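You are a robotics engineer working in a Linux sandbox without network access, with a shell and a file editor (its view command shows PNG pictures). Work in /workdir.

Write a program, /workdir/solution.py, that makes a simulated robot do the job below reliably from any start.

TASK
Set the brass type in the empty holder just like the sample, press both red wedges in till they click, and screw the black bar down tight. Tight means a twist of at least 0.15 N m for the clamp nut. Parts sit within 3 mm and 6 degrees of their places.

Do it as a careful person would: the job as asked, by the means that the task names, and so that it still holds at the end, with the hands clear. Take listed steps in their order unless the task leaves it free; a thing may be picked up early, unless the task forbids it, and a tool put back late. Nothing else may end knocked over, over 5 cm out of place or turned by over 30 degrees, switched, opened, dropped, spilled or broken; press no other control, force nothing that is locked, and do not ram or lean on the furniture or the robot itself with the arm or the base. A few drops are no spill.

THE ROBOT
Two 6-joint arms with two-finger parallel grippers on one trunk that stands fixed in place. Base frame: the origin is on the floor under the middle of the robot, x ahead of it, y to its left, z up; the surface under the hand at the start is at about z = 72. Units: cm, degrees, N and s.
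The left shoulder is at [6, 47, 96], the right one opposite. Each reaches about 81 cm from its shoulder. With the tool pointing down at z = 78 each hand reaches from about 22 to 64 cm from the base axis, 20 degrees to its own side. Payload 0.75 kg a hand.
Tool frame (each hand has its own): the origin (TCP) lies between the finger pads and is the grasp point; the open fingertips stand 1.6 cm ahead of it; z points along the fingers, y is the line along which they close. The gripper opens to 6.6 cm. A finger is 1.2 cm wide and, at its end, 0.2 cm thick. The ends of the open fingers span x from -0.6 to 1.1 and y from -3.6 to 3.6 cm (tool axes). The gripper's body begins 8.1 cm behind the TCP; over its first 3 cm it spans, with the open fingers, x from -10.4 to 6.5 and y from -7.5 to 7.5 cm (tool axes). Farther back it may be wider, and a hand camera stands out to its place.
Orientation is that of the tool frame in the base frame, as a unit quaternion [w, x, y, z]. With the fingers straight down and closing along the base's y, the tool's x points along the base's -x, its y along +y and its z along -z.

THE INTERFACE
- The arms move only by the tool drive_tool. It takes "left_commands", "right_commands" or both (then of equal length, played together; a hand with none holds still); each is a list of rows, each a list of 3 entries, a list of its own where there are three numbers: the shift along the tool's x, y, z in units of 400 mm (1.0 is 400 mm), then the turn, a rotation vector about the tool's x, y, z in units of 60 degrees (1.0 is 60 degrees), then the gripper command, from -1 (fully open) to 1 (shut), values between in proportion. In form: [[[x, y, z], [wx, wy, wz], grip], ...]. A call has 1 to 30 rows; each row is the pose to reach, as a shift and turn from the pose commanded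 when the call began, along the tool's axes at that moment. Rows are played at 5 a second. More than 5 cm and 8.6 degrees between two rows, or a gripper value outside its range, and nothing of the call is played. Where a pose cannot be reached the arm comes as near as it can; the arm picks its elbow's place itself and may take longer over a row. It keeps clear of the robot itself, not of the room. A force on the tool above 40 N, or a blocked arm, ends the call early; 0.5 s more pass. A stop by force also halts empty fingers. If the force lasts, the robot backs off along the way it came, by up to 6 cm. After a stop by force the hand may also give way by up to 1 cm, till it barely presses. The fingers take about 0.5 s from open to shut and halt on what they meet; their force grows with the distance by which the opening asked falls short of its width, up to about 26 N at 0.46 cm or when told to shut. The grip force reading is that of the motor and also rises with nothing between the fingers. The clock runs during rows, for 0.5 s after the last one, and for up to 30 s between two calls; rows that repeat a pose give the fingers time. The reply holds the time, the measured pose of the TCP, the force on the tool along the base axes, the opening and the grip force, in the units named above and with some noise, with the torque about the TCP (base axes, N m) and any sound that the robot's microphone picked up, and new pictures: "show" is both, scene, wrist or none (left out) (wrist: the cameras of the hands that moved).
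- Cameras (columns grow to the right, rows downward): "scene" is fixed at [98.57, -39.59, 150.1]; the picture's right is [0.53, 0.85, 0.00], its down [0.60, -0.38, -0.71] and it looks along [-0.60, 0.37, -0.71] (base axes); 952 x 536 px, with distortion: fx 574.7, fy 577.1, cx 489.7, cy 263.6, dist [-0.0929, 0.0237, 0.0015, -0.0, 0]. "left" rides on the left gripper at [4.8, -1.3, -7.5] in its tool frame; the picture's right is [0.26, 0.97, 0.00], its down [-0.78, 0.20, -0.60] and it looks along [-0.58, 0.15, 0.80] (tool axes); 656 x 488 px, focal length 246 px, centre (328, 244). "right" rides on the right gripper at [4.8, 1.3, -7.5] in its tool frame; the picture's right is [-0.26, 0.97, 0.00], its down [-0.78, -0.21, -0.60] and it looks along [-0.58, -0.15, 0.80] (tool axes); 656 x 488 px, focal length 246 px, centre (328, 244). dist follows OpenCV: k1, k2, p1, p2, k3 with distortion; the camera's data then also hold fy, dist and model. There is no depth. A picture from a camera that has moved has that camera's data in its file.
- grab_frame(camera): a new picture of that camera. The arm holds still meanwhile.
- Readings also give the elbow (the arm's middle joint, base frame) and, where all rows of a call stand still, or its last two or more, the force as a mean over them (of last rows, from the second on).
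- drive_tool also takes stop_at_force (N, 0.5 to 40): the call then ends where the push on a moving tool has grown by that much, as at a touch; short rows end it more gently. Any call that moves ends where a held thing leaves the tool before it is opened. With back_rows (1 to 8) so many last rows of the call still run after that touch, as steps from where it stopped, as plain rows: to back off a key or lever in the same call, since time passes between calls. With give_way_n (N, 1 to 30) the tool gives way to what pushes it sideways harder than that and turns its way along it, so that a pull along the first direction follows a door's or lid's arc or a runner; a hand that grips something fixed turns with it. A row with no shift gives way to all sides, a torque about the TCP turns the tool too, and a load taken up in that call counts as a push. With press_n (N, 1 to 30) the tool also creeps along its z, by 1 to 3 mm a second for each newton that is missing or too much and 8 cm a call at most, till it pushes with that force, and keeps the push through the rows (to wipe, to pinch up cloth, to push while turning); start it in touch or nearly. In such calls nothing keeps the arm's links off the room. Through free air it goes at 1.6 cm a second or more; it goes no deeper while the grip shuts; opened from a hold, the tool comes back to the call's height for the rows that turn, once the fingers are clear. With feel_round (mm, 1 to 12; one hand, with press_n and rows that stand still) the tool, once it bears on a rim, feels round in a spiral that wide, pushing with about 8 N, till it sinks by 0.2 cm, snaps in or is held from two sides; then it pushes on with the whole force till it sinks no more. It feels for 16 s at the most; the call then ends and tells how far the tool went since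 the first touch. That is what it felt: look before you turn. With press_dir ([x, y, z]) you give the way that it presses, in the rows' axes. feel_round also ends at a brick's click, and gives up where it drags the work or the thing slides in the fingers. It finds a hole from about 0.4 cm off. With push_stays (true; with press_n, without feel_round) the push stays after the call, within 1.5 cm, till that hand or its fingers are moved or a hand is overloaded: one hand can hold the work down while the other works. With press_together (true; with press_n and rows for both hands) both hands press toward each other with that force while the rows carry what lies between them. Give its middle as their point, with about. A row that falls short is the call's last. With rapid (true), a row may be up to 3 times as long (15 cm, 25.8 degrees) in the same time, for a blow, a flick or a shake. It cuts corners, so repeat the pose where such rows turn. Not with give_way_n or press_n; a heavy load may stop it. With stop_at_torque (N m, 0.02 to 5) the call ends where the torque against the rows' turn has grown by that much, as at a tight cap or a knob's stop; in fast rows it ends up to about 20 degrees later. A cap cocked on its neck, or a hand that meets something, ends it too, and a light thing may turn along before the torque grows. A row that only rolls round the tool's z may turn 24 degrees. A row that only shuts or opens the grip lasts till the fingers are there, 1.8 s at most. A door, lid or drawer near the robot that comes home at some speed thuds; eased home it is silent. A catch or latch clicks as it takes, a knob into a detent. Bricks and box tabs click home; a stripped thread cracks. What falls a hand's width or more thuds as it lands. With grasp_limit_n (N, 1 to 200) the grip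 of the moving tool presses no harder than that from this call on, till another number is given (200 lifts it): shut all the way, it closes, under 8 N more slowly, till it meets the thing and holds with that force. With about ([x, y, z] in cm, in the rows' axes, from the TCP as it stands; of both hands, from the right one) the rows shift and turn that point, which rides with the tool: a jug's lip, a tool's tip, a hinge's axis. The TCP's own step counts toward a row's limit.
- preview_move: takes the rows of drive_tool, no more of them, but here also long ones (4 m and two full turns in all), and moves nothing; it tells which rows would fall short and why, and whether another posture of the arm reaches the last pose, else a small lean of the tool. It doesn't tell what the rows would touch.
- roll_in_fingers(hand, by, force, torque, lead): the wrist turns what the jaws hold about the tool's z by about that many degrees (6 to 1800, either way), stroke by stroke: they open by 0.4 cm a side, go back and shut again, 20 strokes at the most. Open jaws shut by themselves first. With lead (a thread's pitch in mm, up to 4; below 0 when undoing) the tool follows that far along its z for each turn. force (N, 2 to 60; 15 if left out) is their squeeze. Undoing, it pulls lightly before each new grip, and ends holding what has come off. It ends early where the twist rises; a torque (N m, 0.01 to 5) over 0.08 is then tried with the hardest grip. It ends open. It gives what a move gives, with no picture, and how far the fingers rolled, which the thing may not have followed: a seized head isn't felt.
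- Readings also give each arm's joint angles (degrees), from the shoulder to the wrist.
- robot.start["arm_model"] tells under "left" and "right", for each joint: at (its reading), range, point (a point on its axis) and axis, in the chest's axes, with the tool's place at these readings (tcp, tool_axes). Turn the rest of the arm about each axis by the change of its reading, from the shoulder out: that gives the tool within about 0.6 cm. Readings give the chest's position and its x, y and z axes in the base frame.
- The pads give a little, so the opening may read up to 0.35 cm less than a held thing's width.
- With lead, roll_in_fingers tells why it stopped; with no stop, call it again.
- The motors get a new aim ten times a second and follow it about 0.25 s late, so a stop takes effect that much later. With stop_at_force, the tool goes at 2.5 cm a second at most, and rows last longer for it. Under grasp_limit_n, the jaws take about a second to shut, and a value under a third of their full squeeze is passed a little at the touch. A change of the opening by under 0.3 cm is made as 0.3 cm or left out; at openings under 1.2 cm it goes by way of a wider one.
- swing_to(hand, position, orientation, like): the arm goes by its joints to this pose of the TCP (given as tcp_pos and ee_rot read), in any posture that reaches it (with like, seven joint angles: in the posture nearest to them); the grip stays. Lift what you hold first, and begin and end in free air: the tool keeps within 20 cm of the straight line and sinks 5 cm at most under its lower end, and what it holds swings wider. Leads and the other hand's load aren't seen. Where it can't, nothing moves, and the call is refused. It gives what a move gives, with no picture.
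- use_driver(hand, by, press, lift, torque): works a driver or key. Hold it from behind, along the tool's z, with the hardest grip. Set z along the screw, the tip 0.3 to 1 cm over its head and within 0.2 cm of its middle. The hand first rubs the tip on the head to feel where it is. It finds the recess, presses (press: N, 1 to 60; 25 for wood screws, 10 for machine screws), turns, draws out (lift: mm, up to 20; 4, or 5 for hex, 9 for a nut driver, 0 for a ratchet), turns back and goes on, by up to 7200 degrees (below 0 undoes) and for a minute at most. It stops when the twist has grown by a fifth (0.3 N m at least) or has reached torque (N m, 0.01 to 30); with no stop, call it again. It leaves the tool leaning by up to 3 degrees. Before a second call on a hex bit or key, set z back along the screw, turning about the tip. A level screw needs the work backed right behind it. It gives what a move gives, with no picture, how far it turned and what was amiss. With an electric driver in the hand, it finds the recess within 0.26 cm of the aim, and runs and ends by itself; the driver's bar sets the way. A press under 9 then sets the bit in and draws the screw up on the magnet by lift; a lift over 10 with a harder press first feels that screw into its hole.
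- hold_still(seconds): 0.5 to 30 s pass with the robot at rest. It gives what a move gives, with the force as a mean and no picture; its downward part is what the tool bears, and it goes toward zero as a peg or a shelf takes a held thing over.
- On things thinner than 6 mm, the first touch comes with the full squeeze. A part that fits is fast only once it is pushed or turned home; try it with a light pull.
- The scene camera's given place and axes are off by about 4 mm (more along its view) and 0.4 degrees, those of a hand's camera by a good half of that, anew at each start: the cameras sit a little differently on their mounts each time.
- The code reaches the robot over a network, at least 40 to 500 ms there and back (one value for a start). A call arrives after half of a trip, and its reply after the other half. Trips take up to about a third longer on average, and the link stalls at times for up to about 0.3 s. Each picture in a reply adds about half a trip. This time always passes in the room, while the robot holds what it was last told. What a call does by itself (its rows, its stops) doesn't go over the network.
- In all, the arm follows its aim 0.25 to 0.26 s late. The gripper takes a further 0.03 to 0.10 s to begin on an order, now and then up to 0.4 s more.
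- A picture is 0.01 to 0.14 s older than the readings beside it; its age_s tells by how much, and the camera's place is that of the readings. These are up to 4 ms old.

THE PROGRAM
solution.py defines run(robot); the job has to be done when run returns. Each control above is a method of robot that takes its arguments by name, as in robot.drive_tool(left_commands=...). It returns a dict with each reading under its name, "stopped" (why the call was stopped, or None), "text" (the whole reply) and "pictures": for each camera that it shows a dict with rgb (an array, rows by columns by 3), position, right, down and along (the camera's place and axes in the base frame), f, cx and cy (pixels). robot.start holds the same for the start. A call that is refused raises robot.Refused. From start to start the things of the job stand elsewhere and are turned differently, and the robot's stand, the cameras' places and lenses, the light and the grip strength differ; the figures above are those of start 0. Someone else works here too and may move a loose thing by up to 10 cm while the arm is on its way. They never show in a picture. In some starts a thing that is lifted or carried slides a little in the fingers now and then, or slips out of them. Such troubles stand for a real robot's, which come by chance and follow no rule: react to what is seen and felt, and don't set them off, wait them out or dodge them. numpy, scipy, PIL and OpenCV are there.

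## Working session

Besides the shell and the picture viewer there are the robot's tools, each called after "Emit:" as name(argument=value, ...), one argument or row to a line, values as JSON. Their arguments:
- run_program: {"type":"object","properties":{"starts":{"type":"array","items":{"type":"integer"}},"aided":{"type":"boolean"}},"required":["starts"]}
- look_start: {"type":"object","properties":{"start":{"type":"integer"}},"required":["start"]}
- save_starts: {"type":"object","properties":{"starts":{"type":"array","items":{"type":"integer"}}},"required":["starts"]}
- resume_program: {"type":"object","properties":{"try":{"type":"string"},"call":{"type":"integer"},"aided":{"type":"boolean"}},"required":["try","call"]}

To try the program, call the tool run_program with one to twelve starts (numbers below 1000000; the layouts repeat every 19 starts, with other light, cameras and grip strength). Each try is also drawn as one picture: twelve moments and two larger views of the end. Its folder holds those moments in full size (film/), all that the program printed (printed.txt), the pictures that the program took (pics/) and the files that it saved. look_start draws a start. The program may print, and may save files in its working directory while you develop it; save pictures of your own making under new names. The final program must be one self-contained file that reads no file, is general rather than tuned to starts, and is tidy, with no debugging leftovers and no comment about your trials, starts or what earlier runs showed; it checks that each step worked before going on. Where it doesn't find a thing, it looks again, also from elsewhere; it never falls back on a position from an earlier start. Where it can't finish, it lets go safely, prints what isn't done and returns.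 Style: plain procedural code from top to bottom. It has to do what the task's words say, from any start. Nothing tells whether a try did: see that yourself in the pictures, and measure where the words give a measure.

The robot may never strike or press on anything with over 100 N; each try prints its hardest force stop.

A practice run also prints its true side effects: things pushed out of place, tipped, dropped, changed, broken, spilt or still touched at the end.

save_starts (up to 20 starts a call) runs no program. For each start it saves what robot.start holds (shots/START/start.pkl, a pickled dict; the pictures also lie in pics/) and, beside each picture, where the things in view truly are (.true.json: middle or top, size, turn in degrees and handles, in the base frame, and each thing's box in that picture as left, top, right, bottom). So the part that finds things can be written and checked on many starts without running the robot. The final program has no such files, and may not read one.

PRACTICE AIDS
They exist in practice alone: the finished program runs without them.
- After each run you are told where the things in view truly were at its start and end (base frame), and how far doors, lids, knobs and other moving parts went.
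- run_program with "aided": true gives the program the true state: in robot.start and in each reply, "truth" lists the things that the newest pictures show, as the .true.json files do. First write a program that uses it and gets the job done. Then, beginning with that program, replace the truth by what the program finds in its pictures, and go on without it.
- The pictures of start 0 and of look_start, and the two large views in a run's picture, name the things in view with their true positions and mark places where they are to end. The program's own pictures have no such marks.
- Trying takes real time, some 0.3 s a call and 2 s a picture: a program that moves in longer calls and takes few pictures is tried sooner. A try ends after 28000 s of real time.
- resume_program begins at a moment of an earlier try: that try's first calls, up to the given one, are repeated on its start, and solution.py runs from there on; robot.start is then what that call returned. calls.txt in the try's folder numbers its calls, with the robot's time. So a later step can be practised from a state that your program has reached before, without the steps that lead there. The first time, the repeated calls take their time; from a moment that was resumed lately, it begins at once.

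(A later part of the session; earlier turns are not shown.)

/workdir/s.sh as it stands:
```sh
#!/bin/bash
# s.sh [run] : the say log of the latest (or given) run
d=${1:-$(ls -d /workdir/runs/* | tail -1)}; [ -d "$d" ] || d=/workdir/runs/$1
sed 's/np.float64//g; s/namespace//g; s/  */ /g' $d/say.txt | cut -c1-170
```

```bash
cd /workdir && ls && wc -l src/* && cat src/90*
```

```text
build.py
dev
f.sh
g.sh
pics
runs
s.sh
shots
solution.py
src
start0
t.sh
tools
v
    85 src/10_geometry.py
   171 src/20_arm.py
   163 src/30_camera.py
   194 src/40_calibrate.py
   383 src/50_parts.py
   317 src/60_moves.py
   468 src/70_grasp.py
   250 src/80_rows.py
   125 src/90_clamp.py
   108 src/95_job.py
  2264 total


# ---------------------------------------------------------------- the bar and its nuts

BAR_SEAT, NUT_SEAT, THREAD_START, PITCH = RIM, RIM + BAR_TOP + .06, 3.48, .1
TIGHT = .2


def ways_onto_studs(kind, y, hand, tools, widths, boxes):
    """Poses of the bar or a nut on the tips of the studs, and what each costs with each grasp.

    The part may swing between the jaws, most of all a bar that they hold a little askew; the arm needs room for that.
    """
    ways = shift(0, y, STUD_TOP) @ turn(2, np.arange(90, 450, 180 if kind == "bar" else 15))
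    lowered = shift(z=-1.2) @ ways[:, None] @ tools
    swung = sum(pose_costs(hand, lowered @ frame(TIP) @ turn(1, swing) @ frame(-TIP), widths, [], 0).clip(0, 6) for swing in (-5, 5))
    askew = 1.5 * (abs(abs(tools[:, 1, 1]) - .35) < .25) * (kind == "bar")
    turning = 1.5 * (1 - ways[:, :3, 0] @ loose_parts(kind)[0].pose[:3, 0])[:, None] * (kind == "bar")
    return ways, pose_costs(hand, lowered, widths + .8, boxes, .05) + sight_costs(hand, lowered) + swung / 2 + askew + turning


def slip_onto_studs(kind, y):
    """Lowers the bar or a nut, with a little slope, till a hole has gone onto a stud, and lets it go."""
    ways_for = functools.partial(ways_onto_studs, kind, y)
    part = fetch(kind, lambda *grasp: ways_for(*grasp)[1].min(0))
    hand, goal = part.hand, choose_way(part, ways_for, lambda way: way)
    holes = np.array([(-STUD_Y, 0, 0), (STUD_Y, 0, 0)] if kind == "bar" else [(0, 0, 0)])
    first = holes[carry(inverse(part.grasp @ MOUNT[hand]), holes)[:, 1].argmin()]
    sloped = goal @ frame(first) @ turn(1, 2.2 * np.sign(first[0])) @ frame(-first)
    say('first', carry(goal, first), 'askew', np.degrees(np.arcsin(abs(part.grasp[1, 1]))), joints_for(hand, sloped @ part.grasp))  # DEV
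    for _ in range(8):
        move(hand, [shift(z=.6) @ sloped @ part.grasp], 6.)
        for height, tries in ((.4, 4), (.2, 2), (0, 2), (-.2, 1), (-.45, 1), (-.7, 1)):
            settle(hand, shift(z=height) @ sloped @ part.grasp, (.06, .06, .12, .6), carry(inverse(part.grasp), first), tries)
        see_in_hand(part, over_holder=True)
        miss = carry(part.pose, holes) - carry(goal, holes)
        say('holes', *miss)  # DEV
        on = (miss[:, 2] < -.35) & (size(miss[:, :2]) < .3)
        if on.all():
            move(hand, [shift(z=THREAD_START - part.pose[2, 3]) @ tool_now(hand)] * 2, 3., [(0, 0, 0), (0, 0, -4)], rest=2)
        if on.any():
            ease(hand)
            let_go(part, .8)
            rise(hand)
            return part
    raise Trouble("the " + kind + " did not go onto the studs")


def set_bar():
    """Lays the bar over the studs. An end that stays on top of its stud is pushed across till it drops."""
    part = slip_onto_studs("bar", 0)
    part.pose = seat = shift(z=BAR_SEAT) @ turn(2, 90 * np.sign(part.pose[1, 0]))
    mishaps = [shift(z=z) @ seat @ turn(1, slope) for z, slope in ((.8, 0), (1.6, 0), (2.6, 0), (.8, -4), (.8, 4), (1.4, -7), (1.4, 7))]
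    for tries_left in range(6, -1, -1):
        hand = look(grid(0, 0, -STUD_Y, STUD_Y, 3, 2)[0], np.ones(11), 18)[0].hand
        part.placed = inspect(part, hand, [seat], (.06, .06, .08, .3, .3, .3), mishaps)
        if part.placed:
            part.pose = seat
            return
        high_end = carry(part.pose, (STUD_Y * np.sign(part.pose[2, 0]), 0, 0))
        say('high end', high_end)  # DEV
        if missing() or abs(part.pose[:2, 3]).max() > .8 or not tries_left:
            break
        if high_end[2] < STUD_TOP - .5:
            press(part, high_end * (1, .83, 1) + (0, 0, BAR_TOP), (4, 8))
        elif not shove(part, 180 * (high_end[0] > .05), abs(high_end[0]) + .4):
            break
    raise Trouble("the bar does not lie on its seat")


def plan_stroke(nut):
    """A hand, and its poses along the longest turn that it can give a nut whose underside is at z = 0."""
    best, boxes, y = (0, None, None), obstacles(nut), nut.pose[1, 3]
    for hand, tilt in itertools.product(HANDS, np.arange(-45, 46, 7.5)):
        tools = shift(0, y, .5) @ turn(2, -np.arange(0, 540, 7.5)) @ turn(1, 180 + tilt) @ frame(-TIP)
        low, high = (shift(z=level) @ tools for level in (NUT_SEAT, STUD_TOP))
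        costs = np.maximum(*(pose_costs(hand, poses, 2 * NUT_RADIUS + 1, boxes, 0.) for poses in (low, high)))
        costs[1:][abs(np.diff(joints_for(hand, low), axis=0)).max(1) > 20] = np.inf
        for first, count in itertools.product(range(48), range(4, 22)):
            score = count / (count + 12) / (1 + costs[first:first + count + 1].max() / 6)
            if score > best[0]:
                best = (score, hand, tools[first:first + count + 1])
    if not best[0]:
        raise Trouble("no hand can turn the nut")
    return best[1:]


def screw_nut(y):
    nut = next((part for part in state.parts if part.kind == "nut" and part.placed and part.pose[1, 3] == y), None)
    if not nut:
        nut = slip_onto_studs("nut", y)
        nut.placed, nut.pose = True, shift(0, y, THREAD_START)
    hand, stroke = plan_stroke(nut)
    say('stroke', hand, len(stroke), np.degrees(np.arccos(-stroke[0, 2, 2])))  # DEV
    state.asked[hand] = FULL_OPENING
    hover(hand, shift(z=nut.pose[2, 3]) @ stroke[0])
    view = look_down(hand, nut.pose[:3, 3])
    if nut.pose[2, 3] == THREAD_START:
        heights = [shift(0, y, z) for z in (NUT_SEAT, THREAD_START)]
        score, pose = ranked_fits([view], "nut", heights, (.03, .03, .3, .5, .5, 0), ())[0]
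        say('nut height', score, pose[2, 3])  # DEV
        if score > .3 and pose[2, 3] < NUT_SEAT + .25:
            nut.placed, nut.pose = False, heights[0] @ UPSIDE_DOWN["nut"]
            raise Trouble("the nut is upside down, and does not take the thread")
    stops, turned = 0, 0.
    while stops < 2 and turned < 4500:
        tools = shift(z=nut.pose[2, 3]) @ stroke
        state.asked[hand] = 2 * NUT_RADIUS + 1
        reached = size(gap(tools, tool_now(hand))[:, 3:]).argmin()
        move(hand, list(tools[reached::-1]) if turned else [shift(z=2.) @ tools[0], tools[0]], 12.)
        settle(hand, tools[0], (.25, .25, .2, 9), tries=6)
        set_jaws(hand, 0)
        if abs(state.opening[hand] - 2 * NUT_RADIUS + .1) > .35:
            set_jaws(hand, 2 * NUT_RADIUS + 1)
            raise Trouble("the fingers missed the nut")
        angles = 7.5 * np.arange(len(tools))
        whole = move(hand, list(shift(z=-PITCH * angles[1:] / 360) @ tools[1:]), 12., stop_at_torque=TIGHT)
        angle = max(angles[size(gap(tools, tool_now(hand))[:, 3:]).argmin()], 1.)
        say('turned', angle, turned, whole, state.opening[hand], carry(tool_now(hand), TIP), felt(hand)[1])  # DEV
        turned, stops = turned + angle, 0 if whole else stops + 1 if angle < 50 else 1
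        nut.pose[2, 3] = max(nut.pose[2, 3] - PITCH * angle / 360, NUT_SEAT)
        set_jaws(hand, 2 * NUT_RADIUS + 1, 2)
    rise(hand)
    if stops < 2 or nut.pose[2, 3] > NUT_SEAT + .25:
        raise Trouble("the nut is not down tight")
```

```bash
cd /workdir && cat src/95* && cat t.sh g.sh && cat dev/e21.py dev/full.py dev/harness.py
```

```text
# ---------------------------------------------------------------- the job

MOST_TRIES = 10


def begin(robot):
    vars(state).clear()
    state.robot, state.heard, state.random = robot, "", np.random.default_rng(0)
    state.faults = (Trouble, robot.Refused, ValueError, IndexError, cv2.error)
    state.joints, state.opening, state.aim = {}, {}, {}
    state.load, state.asked = dict.fromkeys(HANDS, 0.), dict.fromkeys(HANDS, FULL_OPENING)
    state.parts, state.slots, state.wanted, state.missed = [], [], Counter(), []
    state.rows_in_doubt, state.last_seen = False, None
    take_readings(robot.start)
    set_site(robot.start["pictures"]["scene"], WORK_MIDDLE)
    reset_aims()


def get_bearings():
    """Finds the holders, with the arms out of the way if need be, and takes the first measure of the arms' errors."""
    try:
        find_holders(state.robot.start["pictures"]["scene"], .45)
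    except Trouble:
        joints = dict(state.joints)
        for hand in HANDS:
            follow(hand, [PARKED])
        picture = state.robot.grab_frame(camera="scene")["pictures"]["scene"]
        for hand in HANDS:
            follow(hand, [joints[hand]])
        find_holders(picture, .3)
    for hand in HANDS:
        sight_camera(snap(hand), ((22, 0), (5, 0), (3, 3)))
    calibrate()


def find_everything():
    state.slots = state.slots or read_sample()
    state.wanted = Counter([slot.kind for slot in state.slots] + ["wedge", "wedge", "bar", "nut", "nut"])
    survey()


def make_room():
    """Moves parts away from the holder that the fingers could not get at once the rows are filled."""
    rows = [solid for slot in state.slots for solid in part_boxes(slot.kind, leaning(slot, 0, slot.y))]

    def hemmed_in(part):
        if part.kind == "bar" or beside_holder(part) > 8:
            return False
        return taking_costs(part, grasps(part.kind), boxes=obstacles(part) + rows).min() > max(
            3, taking_costs(part, grasps(part.kind)).min().clip(None, 9) + .5)

    for _ in range(10):
        plans = [(plan_grasp(part, lambda hand, tools, widths, boxes: np.zeros(len(tools)), direct=False), part)
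                 for part in state.parts if hemmed_in(part)]
        plan, part = min(plans, key=lambda pair: pair[0].cost, default=(None, None))
        if not plan or not np.isfinite(plan.cost):
            return
        if take(part, plan):
            put_down(part, plan.stop)


def attempt(step, *arguments):
    """Does a step; where it goes wrong, frees the hands, finds what was lost and tries again."""
    for tries in range(1, MOST_TRIES + 1):
        try:
            if tries > 1:
                free_hands()
                survey(state.last_seen)
            return step(*arguments)
        except state.faults as trouble:
            say('TROUBLE', str(trouble)[:150], '' if isinstance(trouble, Trouble) else 'FAULT ' + traceback.format_exc()[-700:])  # DEV
            if tries == MOST_TRIES or isinstance(trouble, Lost):
                raise


def job_steps():
    yield "finding the holder and the sample", get_bearings
    yield "finding the parts", find_everything
    yield "making room", make_room
    for count, slot in enumerate(state.slots, 1):
        yield "setting the " + slot.kind, functools.partial(fill_rows, count)
    for x in (ROW_X, -ROW_X):
        yield "pressing a wedge in", functools.partial(set_wedge, x)
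    yield "laying the bar on", set_bar
    for y in (-STUD_Y, STUD_Y):
        yield "screwing a nut down", functools.partial(screw_nut, y)


def clear_hands():
    free_hands()
    for hand in HANDS:
        travel(hand, PARKED)


def run(robot):
    begin(robot)
    steps = job_steps()
    for name, step in steps:
        try:
            attempt(step)
        except state.faults as trouble:
            print(f"Not done: {name} ({trouble}), and what follows it:", ", ".join(name for name, _ in steps))
    try:
        attempt(clear_hands)
    except state.faults as trouble:
        print(f"Not done: taking the hands clear ({trouble})")
#!/bin/bash
# t.sh runprefix : troubles per run
for d in runs/$1*; do echo "== $(basename $d) $(grep -c ' plan ' $d/say.txt) takes"; grep "TROUBLE\|not there\|worked loose\|stray\|REFUSED" $d/say.txt | sed 's/stopped in row [0-9]* //; s/; the commanded.*//; s/the held thing left the tool/SLIP/; s/TROUBLE//; s/  */ /g; s/stray \([a-zA-Z]*\).*/stray \1/' | awk '{$2="";printf "%s;",$0}' | cut -c1-${2:-700}; echo; done
#!/bin/bash
# g.sh run from to [filter-out]
./s.sh $1 | awk -v a=$2 -v b=$3 '$1>=a && $1<=b' | grep -v "holder\|cpu\|checkpoint\|missing\|${4:-zzz}" | sed 's/\[ /[/g; s/ \]/]/g; s/\b0\././g; s/^ //; s/np.int64//g' | cut -d' ' -f1,3- | cut -c1-135 | head -${5:-45}
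def resume_state(robot, run, cpname, n):
    restore(robot, '/workdir/runs/%s/cp_%s.pkl' % (run, cpname))
    L, _ = pickle.load(open('/workdir/runs/%s/log.pkl' % run, 'rb'))
    e = [e for e in L if e['n'] == n][0]
    state.values = e['values']; state.model = build_model(state.values); state.aim = dict(e['aim']); state.load = dict(e['load']); state.asked = dict(e['asked'])
def main(robot):
    resume_state(robot, '053_start1023', 's17', 670)
    nut = [p for p in state.parts if p.kind == 'nut' and not p.placed][0]
    nut.pose = shift(-6.08, -30.76)
    whole(robot, 17)
def main(robot):
    state.robot = robot
    begin(robot)
    whole(robot)

# ================= dev harness
import pickle, time, traceback, os, sys
LOG = []
class Spy:
    def __init__(self, robot):
        self.r = robot; self.start = robot.start; self.Refused = robot.Refused; self.n = 0; self.tag = ''
    def __getattr__(self, name):
        def call(**kw):
            r = getattr(self.r, name)(**kw); self.n += 1
            e = {k: v for k, v in r.items() if k != 'pictures'}
            e['pictures'] = {c: {k: (cv2.imencode('.png', v, [cv2.IMWRITE_PNG_COMPRESSION, 1])[1] if k == 'rgb' else v) for k, v in p.items()} for c, p in (r.get('pictures') or {}).items()}
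            e.update(name=name, n=self.n, tag=self.tag, kw={k: v for k, v in kw.items() if not k.endswith('commands')},
                     moved=[k[:-9] for k in kw if k.endswith('commands')], rows=max([len(v) for k, v in kw.items() if k.endswith('commands')] + [0]),
                     aim0=dict(state.aim), values=state.values.copy(), load=dict(state.load), asked=dict(state.asked))
            if LOG: LOG[-1]['aim'] = dict(state.aim)
            LOG.append(e); return r
        return call
def say(*a):
    with open('say.txt', 'a') as f: print('%4d %6.1f' % (state.robot.n, state.reply['clock']), *[np.round(x, 2) if isinstance(x, (np.ndarray, float)) else x for x in a], file=f)
def dump():
    if LOG: LOG[-1]['aim'] = dict(state.aim)
    keep = {k: v for k, v in vars(state).items() if k not in ('robot', 'faults')}
    pickle.dump((LOG, keep), open('log.pkl', 'wb'))
def checkpoint(name):
    keep = {k: v for k, v in vars(state).items() if k not in ('robot', 'faults')}
    pickle.dump(keep, open('cp_%s.pkl' % name, 'wb')); say('checkpoint', name)
def restore(robot, path):
    vars(state).update(pickle.load(open(path, 'rb'))); state.robot = robot; state.faults = (Trouble, robot.Refused); take_readings(robot.start)
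job_run = run
def run(robot):
    np.set_printoptions(linewidth=200, suppress=True)
    try: main(Spy(robot))
    except Exception:
        print(traceback.format_exc()[-900:])
    finally: dump()
def truth_of(name):
    r = state.robot.grab_frame(camera='scene')
    return [(t['centre'], t['yaw'], t['tilt']) for t in r.get('truth', []) if name in t['name']]
def heard():
    t = state.reply['text']; return t[t.index('heard'):][:40].split('\n')[0] if 'heard' in t else ''
def rel(name):
    r = state.robot.grab_frame(camera='scene')
    return ' '.join('%s y%d t%d' % (t['centre'], t['yaw'], t['tilt']) for t in r.get('truth', []) if name in t['name'])
def felt(hand):
    r = state.reply; return np.array(r.get(hand + '_mean force', r[hand + '_ft_force'])), np.array(r[hand + '_wrist_torque'])
def whole(robot, first=-1, last=99):
    """runs steps first..last with checkpoints"""
    for i, (name, step) in enumerate(job_steps(), -1):
        if first <= i <= last:
            checkpoint('s%d' % i); say('STEP', i, name); t0 = time.process_time()
            try: attempt(step)
            except state.faults as t:
                print('FAILED', i, name, t); break
            say('cpu', time.process_time() - t0)
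    checkpoint('end'); attempt(clear_hands); print('clock', state.reply['clock'])
```

```bash
cd /workdir && cat src/20* src/60*
```

```text
# ---------------------------------------------------------------- the arms

HANDS = ("left", "right")
SHOULDER = {"left": shift(6, 47, 96), "right": shift(6, -47, 96)}
JOINT_SIGN = {"left": np.array([-1, 1, 1, -1, 1, -1.]), "right": np.ones(6)}
UPPER_ARM, FOREARM, HAND_LENGTH, ELBOW_OFFSET = 30.594, 30.0, 19.974, 11.31
JOINT_LOW = np.array([-120, -95, 22, -120, 8, -171.])
JOINT_HIGH = np.array([120, 67.3, 160, 120, 122, 171.])
HIGHEST_AIM = np.array([175, 66.6, 175, 175, 125, 174])
PLATE_FRONT, PLATE_TOP, WRIST_RADIUS = 12.4, -9.5, 3.
GRIPPER_BACK = np.array([(x, side * y, z) for x, y, z in ((-11.5, 3, -11.6), (-4, 7.5, -8.1), (6.5, 7.5, -8.1)) for side in (-1, 1)])
FULL_OPENING = 6.6
MASSES = np.array([1.0, 1.2, 0.45, -0.02])
SAG = np.array([0, .125, .08, .3, .3, 0])
FRICTION = np.array([.25, .65, .4, .15, .15, .25])
COMPLIANCE = np.array([.77, .17, .24, .9, .4, 3.3])


def arm_chain(q):
    """Joint axes, a point on each and the tool's pose, all from the shoulder."""
    q = np.asarray(q, float)
    waist = turn(2, q[..., 0])
    upper = waist @ turn(1, q[..., 1] + ELBOW_OFFSET - 90)
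    fore = waist @ turn(1, q[..., 1] + q[..., 2] - 90)
    rolled = fore @ turn(0, q[..., 3])
    hand = rolled @ turn(1, q[..., 4])
    elbow = UPPER_ARM * upper[..., :3, 0]
    wrist = elbow + FOREARM * fore[..., :3, 0]
    axes = [waist[..., :3, 2], waist[..., :3, 1], waist[..., :3, 1], fore[..., :3, 0], rolled[..., :3, 1],
            hand[..., :3, 0]]
    tool = frame(wrist + HAND_LENGTH * hand[..., :3, 0], (hand @ turn(0, q[..., 5]) @ turn(1, 90))[..., :3, :3])
    return np.stack(axes, -2), np.stack([0 * elbow, 0 * elbow, elbow, wrist, wrist, wrist], -2), tool


def arm_angles(tool):
    """Joint angles for a tool pose given from the shoulder; NaN where it is out of reach."""
    wrist = tool[..., :3, 3] - HAND_LENGTH * tool[..., :3, 2]
    span = size(wrist)
    pitch = np.arctan2(size(wrist[..., :2]), wrist[..., 2])
    with np.errstate(invalid="ignore"):
        upper = np.degrees(pitch - np.arccos((UPPER_ARM**2 + span**2 - FOREARM**2) / (2 * UPPER_ARM * span)))
        fore = np.degrees(pitch + np.arccos((FOREARM**2 + span**2 - UPPER_ARM**2) / (2 * FOREARM * span)))
    waist = np.degrees(np.arctan2(wrist[..., 1], wrist[..., 0]))
    m = turn(1, 90 - fore) @ turn(2, -waist) @ tool @ turn(1, -90)
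    last = np.degrees([np.arctan2(m[..., 1, 0], -m[..., 2, 0]), np.arccos(np.clip(m[..., 0, 0], -1, 1)),
                       np.arctan2(m[..., 0, 1], m[..., 0, 2])])
    return np.stack([waist, upper - ELBOW_OFFSET, fore - upper + ELBOW_OFFSET, *last], -1)


def weight_levers(q):
    """Torque (N m) on each joint from 1 kg at the elbow, the wrist, the TCP and 1 m beside the TCP."""
    axes, pivots, tool = arm_chain(q)
    points = np.stack([pivots[..., 2, :], pivots[..., 3, :], tool[..., :3, 3]], -2)
    arms = points[..., None, :, :] - pivots[..., :, None, :]
    arms[..., 3:, 0, :] = 0
    arms = np.concatenate([arms, 100 * tool[..., None, None, :3, 0] + 0 * arms[..., :1, :]], -2)
    return .0981 * (arms[..., 0] * axes[..., None, 1] - arms[..., 1] * axes[..., None, 0])


def weight_torques(hand, q):
    return weight_levers(q) @ (MASSES + [0, 0, state.load[hand], 0])


def jacobian(q, point):
    """Motion (cm, degrees) of a point fixed in the tool, per degree of each joint, in base axes."""
    axes, pivots, tool = arm_chain(q)
    return np.vstack([np.radians(np.cross(axes, carry(tool, point) - pivots)).T, axes.T])


def tool_pose(hand, q, model=None):
    """Where the tool truly is when the joints read q."""
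    arm = (model or state.model).arms[hand]
    return arm.shoulder @ arm_chain(q + arm.offset + arm.flex * weight_torques(hand, q))[2]


def joints_for(hand, tool):
    """What the joints read when the tool truly has this pose."""
    arm = state.model.arms[hand]
    q = arm_angles(inverse(arm.shoulder) @ tool) - arm.offset
    return q - arm.flex * weight_torques(hand, q - arm.flex * weight_torques(hand, q))


def joint_room(q):
    """Degrees left to the nearest joint limit, or to the robot's own plate; negative where out of reach.

    A degree of the shoulder and a cm to the plate count thrice.
    """
    _, pivots, tool = arm_chain(q)
    points = GRIPPER_BACK @ np.swapaxes(tool[..., :3, :3], -1, -2) + tool[..., None, :3, 3]
    x, _, z = np.moveaxis(np.concatenate([points, pivots[..., 3:4, :] - WRIST_RADIUS], -2), -1, 0)
    plate = 3 * np.maximum(x - PLATE_FRONT, z - PLATE_TOP).min(-1)
    return np.nan_to_num(np.minimum((np.minimum(q - JOINT_LOW, JOINT_HIGH - q) * [1, 3, 1, 1, 1, 1]).min(-1), plate), nan=-99)


def take_readings(reply):
    state.reply = reply
    for hand in HANDS:
        q = np.delete(reply[hand + "_joint angles"], 2) * JOINT_SIGN[hand]
        w, x, y, z = reply[hand + "_ee_rot"]
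        read = frame(reply[hand + "_tcp_pos"], Rotation.from_quat([x, y, z, w]).as_matrix())
        miss = gap(SHOULDER[hand] @ arm_chain(q)[2], read)
        weights = np.array([100, 100, 100, 15, 15, 15.])
        slope = jacobian(q, (0, 0, 0)) * weights[:, None]
        state.joints[hand] = q + np.linalg.solve(slope.T @ slope + 900 * np.eye(6), slope.T @ (miss * weights))
        state.opening[hand] = reply[hand + "_width"]


def play(hand, aims, **options):
    """Sends joint aims to an arm, one a row. Tells whether they were played without a stop on torque."""
    poses, last = [], state.aim[hand]
    for aim in np.minimum(aims, HIGHEST_AIM):
        step = gap(*arm_chain([last, aim])[2])
        count = int(max(size(step[:3]) / 4.8, size(step[3:]) / 8.3)) + 1
        poses += list(np.linspace(last, aim, count + 1)[1:])
        last = aim
    for first in range(0, len(poses), 30):
        part = np.array(poses[first:first + 30])
        steps = gap(np.eye(4), inverse(arm_chain(state.aim[hand])[2]) @ arm_chain(part)[2])
        grip = float(np.clip(1 - 2 * state.asked[hand] / FULL_OPENING, -1, 1))
        rows = [[(step[:3] / 40).tolist(), (step[3:] / 60).tolist(), grip] for step in steps]
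        reply = state.robot.drive_tool(**{hand + "_commands": rows}, **options)
        take_readings(reply)
        state.aim[hand] = part[-1]
        state.heard += str(reply.get("heard", ""))
        if reply["stopped"] or "out of reach" in reply["text"]:
            reset_aims()
            if "torque grew" not in str(reply["stopped"]):
                raise Trouble(reply["stopped"] or "a pose is out of reach")
            return False
    return True


def reset_aims():
    """Makes the robot's commanded poses known ones again, without moving the arms."""
    for hand in HANDS:
        q = state.joints[hand]
        state.aim[hand] = q - SAG * weight_torques(hand, q)
        pose = SHOULDER[hand] @ arm_chain(state.aim[hand])[2]
        orientation = np.roll(Rotation.from_matrix(pose[:3, :3]).as_quat(), 1)
        try:
            take_readings(state.robot.swing_to(hand=hand, position=pose[:3, 3].tolist(), orientation=orientation.tolist()))
        except state.robot.Refused:
            say('REFUSED', hand)  # DEV
            state.aim[hand] = q


def aims_for(hand, path):
    """Aims that lead the soft joints along a path of readings, against sag and friction."""
    sag, last = SAG * weight_torques(hand, path), state.joints[hand]
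    lead = np.clip((state.aim[hand] - last + sag[0]) / FRICTION, -1, 1)
    aims = []
    for q, down in zip(path, sag):
        lead = np.clip(lead + (q - last) / .03, -1, 1)
        aims.append(q - down + lead * FRICTION)
        last = q
    return np.array(aims)


def follow(hand, corners, speed=20., rest=1, **options):
    """Moves through joint readings at a speed (cm/s), easing in and out."""
    corners = np.vstack([state.joints[hand], corners])
    fine = np.vstack([np.linspace(a, b, 8, endpoint=False) for a, b in zip(corners, corners[1:])] + [corners[-1]])
    tools = arm_chain(fine)[2]
    steps = gap(tools[:-1], tools[1:])
    rows = np.r_[0, np.cumsum(np.maximum(size(steps[:, :3]) * 5 / speed, size(steps[:, 3:]) / 7.6) + 1e-6)]
    count = int(rows[-1] + 2)
    pace = np.cumsum(np.minimum(1, np.minimum(np.arange(1, count + 1) / 2, np.arange(count, 0, -1) / 3)))
    path = np.stack([np.interp(pace / pace[-1] * rows[-1], rows, column) for column in fine.T], -1)
    aims = aims_for(hand, path)
    return play(hand, list(aims) + [aims[-1]] * rest, **options)


# ---------------------------------------------------------------- moving about and looking

# Loose parts are sought in ZONE. The rest of the bench, behind the work and to its sides, is kept clear of.
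ZONE = (-18, 14, -48, 54)
BENCH = [box(np.eye(4), (10.5, -38, 0), (60, -14, 3.2)), box(np.eye(4), (11, -14, 0), (60, 26, 2.6)),
         box(np.eye(4), (8.5, -70, 0), (60, -39, 36)), box(np.eye(4), (18, 33, 0), (60, 70, 60)),
         box(np.eye(4), (26, -70, 0), (60, 70, 60))]
TIP = np.array([.22, 0, 1.75])
PALM = np.vstack([grid(-4, 6.5, -7.5, 7.5, -8.1, 1.5).reshape(-1, 3)[::3], rectangle(-4, 6.5, -7.5, 7.5, -8.1),
                  grid(-10.5, -10.5, -3, 3, -9.5, 1)[0], grid(-11.5, -11.5, -3, 3, -11.6, 1)[0],
                  grid(-7.5, -7.5, -3, 3, -8.8, 1.5)[0], rectangle(-4, 4, -4, 4, -20)])
PARKED = np.array([10, -30, 110, 0, 90, 0.])
TRAVEL_HEIGHT = 6.


def hand_points(opening):
    """Points all over the gripper, in the tool's frame."""
    points = [PALM]
    for side in (-1, 1):
        rings = finger_corners(opening, side)
        rings = np.concatenate([np.linspace(rings[0], rings[1], 8), rings[2:]])
        points += [rings.reshape(-1, 3), ((rings[:, ::2] + rings[:, 1::2]) / 2).reshape(-1, 3)]
    return np.vstack(points)


def all_boxes(parts):
    return [solid for part in parts for solid in part_boxes(part.kind, part.pose)]


def obstacles(without=None):
    return all_boxes(part for part in state.parts if part is not without and not part.hand) + holder_boxes() + state.sample_boxes


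def clearance(poses, points, boxes, enough=1.):
    """For each pose, how far the points that ride on it stay from the table, the bench and the boxes."""
    spots = np.float32(points @ np.swapaxes(poses[:, :3, :3], 1, 2) + poses[:, None, :3, 3])
    least = spots[..., 2].min(1).clip(None, enough)
    low = spots[..., 2] < 5 + enough
    for solids, chosen in ((boxes + BENCH[:2], low), (BENCH[2:], spots[..., 0] > 8 - enough)):
        owners, (x, y, z) = np.nonzero(chosen)[0], spots[chosen].T.copy()
        for pose, half in solids:
            span = abs(pose[:3, :3]) @ half + enough
            near = np.flatnonzero((abs(y - pose[1, 3]) < span[1]) & (abs(x - pose[0, 3]) < span[0]))
            beyond = abs((np.c_[x[near], y[near], z[near]] - pose[:3, 3]) @ pose[:3, :3]) - half
            np.minimum.at(least, owners[near], size(beyond.clip(0)) + beyond.max(1).clip(None, 0))
    return least


def tool_now(hand):
    return tool_pose(hand, state.joints[hand])


def held_by(hand):
    return next((part for part in state.parts if part.hand == hand), None)


def riding_points(hand):
    part = held_by(hand)
    points = hand_points(state.opening[hand])
    return np.vstack([points, carry(inverse(part.grasp), part_corners(part.kind))]) if part else points


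def move(hand, tools, speed=8., forces=(), **options):
    """Moves the tool straight through true poses, pushing at each with a force (N) if given."""
    corners, line, pushes = [tool_now(hand)] + list(tools), [], []
    forces = np.vstack([np.zeros(3), *forces, np.zeros((len(tools) - len(forces), 3))])
    for i in range(len(tools)):
        step = gap(corners[i], corners[i + 1])
        count = int(max(size(step[:3]), size(step[3:]) / 6)) + 1
        line += list(nudged(corners[i], np.arange(1, count + 1)[:, None] / count * step))
        pushes += list(np.linspace(forces[i], forces[i + 1], count + 1)[1:])
    joints = joints_for(hand, np.array(line))
    if joint_room(joints[-1]) < -2:
        raise Trouble("a pose is out of reach")
    path = [q + COMPLIANCE * np.degrees(push @ jacobian(q, TIP)[:3]) / 100
            for q, push in zip(joints, pushes) if joint_room(q) >= -2]
    return follow(hand, path, speed, **options)


def ease(hand):
    """Takes the push off a hand and leaves it where it is."""
    play(hand, [state.joints[hand] - SAG * weight_torques(hand, state.joints[hand])])


def settle(hand, tool, within=(.2, .2, .2, 9), point=TIP, tries=4):
    """Moves on toward a pose till a point of the tool is near enough to its place, and its yaw too."""
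    goal, extra, last = tool @ frame(point), np.zeros(6), np.zeros(6)
    for _ in range(tries):
        miss = gap(tool_now(hand) @ frame(point), goal)
        if (abs(miss[[0, 1, 2, 5]]) < within).all():
            break
        extra, last = np.where(miss * last > .01, extra + .5 * miss, extra / 2).clip(-.3, .3), miss
        move(hand, [nudged(goal, extra) @ frame(np.negative(point))])
    say('settled', _, gap(goal, tool_now(hand) @ frame(point))[[0, 1, 2, 5]])  # DEV


def set_jaws(hand, opening, rows=3):
    state.asked[hand] = float(np.clip(opening, 0, FULL_OPENING))
    play(hand, [state.aim[hand]] * rows)


def rise(hand, speed=8.):
    """Lifts the hand and what it holds straight up, above everything on the table."""
    tool = tool_now(hand)
    height = TRAVEL_HEIGHT - carry(tool, riding_points(hand))[:, 2].min()
    if height > .7:
        joints = joints_for(hand, shift(z=np.linspace(0, height, 6)[1:]) @ tool)
        for i in np.flatnonzero(joint_room(joints) < 0):
            joints[i] = (joints[i - 1] if i else state.joints[hand]) - [0, height / 5, 0, 0, 0, 0]
        follow(hand, joints, speed)


def travel(hand, goal):
    """Takes a hand through free air to joint readings, a part without tipping it. The other hand gets out of the way."""
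    other = HANDS[hand == "left"]
    if goal is not PARKED and abs(state.joints[other] - PARKED).max() > 8:
        travel(other, PARKED)
    rise(hand)
    path, points = np.linspace(state.joints[hand], goal, 17), riding_points(hand)
    step = gap(tool_now(hand), tool_pose(hand, goal))
    for way_round in (1 - 360 / max(size(step[3:]), 1), 1) if held_by(hand) else ():
        level = joints_for(hand, nudged(tool_now(hand), np.linspace(0, step * np.repeat((1, way_round), 3), 17)))
        if joint_room(level[1:-1]).min() > 0 and abs(np.diff(level, axis=0)).max() < 35:
            path = level
    for _ in range(60):
        tools = tool_pose(hand, path[1:-1])
        low = (points @ tools[:, 2, :3].T + tools[:, 2, 3]).min(0) < TRAVEL_HEIGHT + np.minimum(
            2, .08 * abs(goal - path[0]).max()) * np.sin(np.arange(1, 16) * np.pi / 16) - .5
        tight = low | (clearance(tools, points, [], 2.) < 2) | (joint_room(path[1:-1]) < -1)
        if not tight.any():
            break
        path[1:-1, 1] -= np.convolve(tight, [.3, .7, .3], "same").clip(0, 1) * .7
    follow(hand, path[1:], 22., rest=2)


def sight_holder(view, near):
    """Moves a view's pose so that it is exact near a point of the holder, if enough of that shows."""
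    others = all_boxes(state.parts)
    pose, share, _ = fit_part([view], "holder", np.eye(4), np.array([.25, .25, .2, .4, .4, .4]), frame(near), others, (12, 7, 4, 2))
    say('holder', share, gap(frame(near), pose @ frame(near)))  # DEV
    if share > .8:
        view.pose = exact = inverse(pose) @ view.pose
        if sight_camera(view, ((3, 2),), others):
            calibrate()
        view.pose = exact


def look_down(hand, near):
    """Opens a hand and takes its picture, made exact near a point of the holder."""
    if state.asked[hand] < FULL_OPENING:
        set_jaws(hand, FULL_OPENING, 2)
    view = snap(hand)
    sight_holder(view, near)
    return view


def look(points, weights, distance, favour=lambda eyes: 1):
    """Takes the picture that shows most of the weighted points. Gives it, and how well it shows each."""
    best, count, random = (0, None), 1500, state.random
    for hand in HANDS:
        mount = state.model.arms[hand].mount
        tools = (turn(2, random.uniform(-180, 180, count)) @ turn(1, 180 - random.uniform(0, 45, count))
                 @ turn(2, random.uniform(-180, 180, count)))
        rays = np.c_[random.uniform(-.4, .4, count), random.uniform(-.65, -.45, count), np.ones(count)]
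        aimed = carry(mount, rays / size(rays)[:, None] * distance)
        targets = points[random.choice(len(points), count, p=weights / weights.sum())]
        tools[:, :3, 3] = targets - (tools[:, :3, :3] @ aimed[..., None])[..., 0]
        joints, riding = joints_for(hand, tools), hand_points(FULL_OPENING)
        usable = (joint_room(joints) > 4) & ((riding @ tools[:, 2, :3].T + tools[:, 2, 3]).min(0) > TRAVEL_HEIGHT - .5)
        usable[usable] = clearance(tools[usable], riding, [], 2.5) > 2.4
        cameras, joints = tools[usable] @ mount, joints[usable]
        rays = points - cameras[:, None, :3, 3]
        x, y, z = np.moveaxis(rays @ cameras[:, :3, :3], -1, 0)
        shown = (abs(x) < 1.15 * z) & (y > -.88 * z) & (y < -.3 * z)
        shown = shown * np.clip((-rays[..., 2] / size(rays) - .55) / .3, 0, 1) * np.clip(3.6 - 2.3 * size(rays) / distance, 0, 1)
        effort = abs(joints - state.joints[hand]).max(1, initial=0) + 60 * (abs(state.joints[hand] - PARKED).max() < 8)
        scores = shown @ weights * favour(cameras[:, :3, 3]) / (1 + effort / 500)
        if scores.max(initial=0) > best[0]:
            best = (scores.max(), hand, joints[scores.argmax()], shown[scores.argmax()])
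    if not best[0]:
        raise Trouble("no camera can be brought to see the place")
    state.asked[best[1]] = FULL_OPENING
    travel(*best[1:3])
    view = snap(best[1])
    wide = [(22, 0)] * all(evidence.hand != view.hand for evidence in state.evidence)
    if sight_camera(view, wide + [(8, 0), (3, 3), (3, 2)], all_boxes(state.parts) + state.sample_boxes):
        calibrate()
    return view, best[3]


def unlike(views, place, eyes):
    """How far the eyes' lines of sight to a place are from those of some views."""
    apart = [size(unit(eyes - place) - unit(view.pose[:3, 3] - place)) for view in views]
    return np.min([np.full(len(eyes), .7)] + apart, 0)


def look_closely(place, views, others):
    """Takes a picture of a place, past the other things and from another side than some views."""
    view = look(place[None], np.ones(1), 16, lambda eyes: unlike(views, place, eyes) * np.where(behind(place, eyes, others, .1), .2, 1))[0]
    if (abs(place[:2]) < (HOLDER_X + 2, HOLDER_Y + 2)).all():
        sight_holder(view, place)
    return view


# ---------------------------------------------------------------- knowing where the parts are

def middle(part):
    return carry(part.pose, centre_of(part.kind))


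def beside_holder(part):
    return size((abs(middle(part)[:2]) - (HOLDER_X, HOLDER_Y)).clip(0))


def part_room(part, step=np.eye(4)):
    """How far a part stays from the table and the other things, once it is moved by a step."""
    points = np.vstack([np.linspace(a, b, 7) for a, b in itertools.combinations(part_corners(part.kind), 2)])
    return clearance((step @ part.pose)[None], points, obstacles(part))[0]


def in_full_sight(view, part):
    points = carry(part.pose, np.r_[part_corners(part.kind), [(0, 0, 1)]])
    eye, top = view.pose[:3, 3], points[:, 2] > points[:, 2].mean()
    return (in_sight(view, project(view, points), 12).all() and size(points[-1] - eye) < min(27, 1.5 * eye[2])
            and not behind(eye, points[top], obstacles(part)).any())


def take_stock(view, zone=ZONE):
    """Brings the list of loose parts up to date with a view."""
    fixed = holder_boxes() + state.sample_boxes + [
        solid for part in state.parts if part.placed or part.hand for solid in part_boxes(part.kind, part.pose)]
    finds = spot_faces(view, list(GLYPHS), 0, zone, fixed) + spot_faces(view, ["nut"], 0, zone, fixed)
    finds += spot_wedges(view, zone, fixed) + spot_bar(view, ZONE, fixed)
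    finds = [find for find in finds if beside_holder(find) > .6]
    loose = [part for part in state.parts if not (part.placed or part.hand) and beside_holder(part) > 0]
    for find in finds:
        find.worth = find.match / size(middle(find) - view.pose[:3, 3])
        same = [part for part in loose if size(middle(part) - middle(find)) < 1.4 or part.kind == find.kind == "bar"]
        part = same[0] if same else Record(**vars(find), hand=None, placed=False, up=np.zeros(3))
        if not same:
            state.parts.append(part)
        elif find.worth > part.worth or size(middle(part) - middle(find)) > .5:
            vars(part).update(vars(find))
        if part.kind == "wedge":
            part.up = part.pose[:3, 2] * (part.pose[:3, 2] @ (part.up + which_way_up(view, find.pose, fixed)))
            part.pose = part.pose @ UPSIDE_DOWN["wedge"] if part.pose[:3, 2] @ part.up < 0 else part.pose
    for part in loose:
        if all(size(middle(part) - middle(find)) > 1.4 for find in finds) and in_full_sight(view, part):
            if fit_part([view], part.kind, part.pose, others=obstacles(part))[1] < .6:
                state.parts = [other for other in state.parts if other is not part]


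def missing():
    return state.wanted - Counter(part.kind for part in state.parts)


def stray_places(view):
    """Where a view shows the colour of a missing part, or a nut on the holder, with no known part there."""
    known = all_boxes(state.parts) + state.sample_boxes + BENCH[:2]
    marks = [box(shift(x, 6.15, FLOOR), (-1, -.75, 0), (1, .75, .01)) for x in (-ROW_X, ROW_X)]
    zone, places = np.add(ZONE, (2.5, -2.5, 0, 0)), []
    for kind in {"flower" if kind in GLYPHS else kind for kind in missing()} - {"bar"}:
        hidden = covered(view, known + (holder_boxes() if kind == "nut" else marks))
        places += blots(view, tint(view, kind) * (1 - hidden), zone, .3)
    for level in (RIM, RIM + BAR_TOP, FLOOR + GLYPH_TOP) if "nut" in missing() else ():
        finds = spot_faces(view, ["nut"], level, (-7, 7, -14, 14))
        places += [middle(find) for find in finds if all(size(middle(find) - middle(part)) > 1.5 for part in state.parts)]
    return places


def seek_stray(place):
    """Looks at a place from three sides, for a missing part that has toppled or fallen onto something."""
    views, fits, place = [], [], place + (0, 0, 1)
    while missing() and len(views) < 3:
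        views.append(look_closely(place, views, obstacles()))
        take_stock(views[-1])
    for kind in missing():
        part = Record(kind=kind, pose=frame(place - centre_of(kind)), hand=None, placed=False, up=np.zeros(3), worth=1.)
        for _ in range(2):
            start = middle(part)
            score, part.pose = locate_stray(views, kind, start, all_boxes(state.parts) + state.sample_boxes, holder_boxes())
            if size(middle(part) - start) < 2:
                break
        say('stray', kind, place, float(score), gap(np.eye(4), part.pose), float(part_room(part)))  # DEV
        if score > .3 and part_room(part) > -.6 and all(size(middle(part) - middle(other)) > 1.2 for other in state.parts):
            fits.append((score, part))
    if fits:
        part = max(fits, key=lambda fit: fit[0])[1]
        if part.kind in UPSIDE_DOWN and part.pose[2, 2] < -.7:
            part.pose = part.pose @ UPSIDE_DOWN[part.kind]
        state.parts.append(part)
        state.last_seen = middle(part)


def survey(near=None):
    """Looks over the table, first near a place if one is given, till every part is accounted for."""
    points = grid(ZONE[0] + 3, ZONE[1] - 4, ZONE[2] + 5, ZONE[3] - 6, 2., 2.5).reshape(-1, 3)
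    weights = np.ones(len(points)) if near is None else .02 + np.exp(-(size(points - near * (1, 1, 0)) / 10)**2)
    tried = []
    for count in range(24):
        if not missing():
            return
        say('missing', *missing())  # DEV
        view, shown = look(points, weights, 23)
        weights *= 1 - .9 * shown
        take_stock(view)
        places = stray_places(view) if near is not None or count > 11 else []
        if near is not None and count % 6 == 2:
            places, tried = places + [near.clip(None, (99, 99, 2))], []
        for place in places:
            if missing() and all(size(place - old) > 2.5 for old in tried):
                seek_stray(place)
                tried.append(place)
    if missing():
        raise Lost("not to be found: " + ", ".join(missing()))
```

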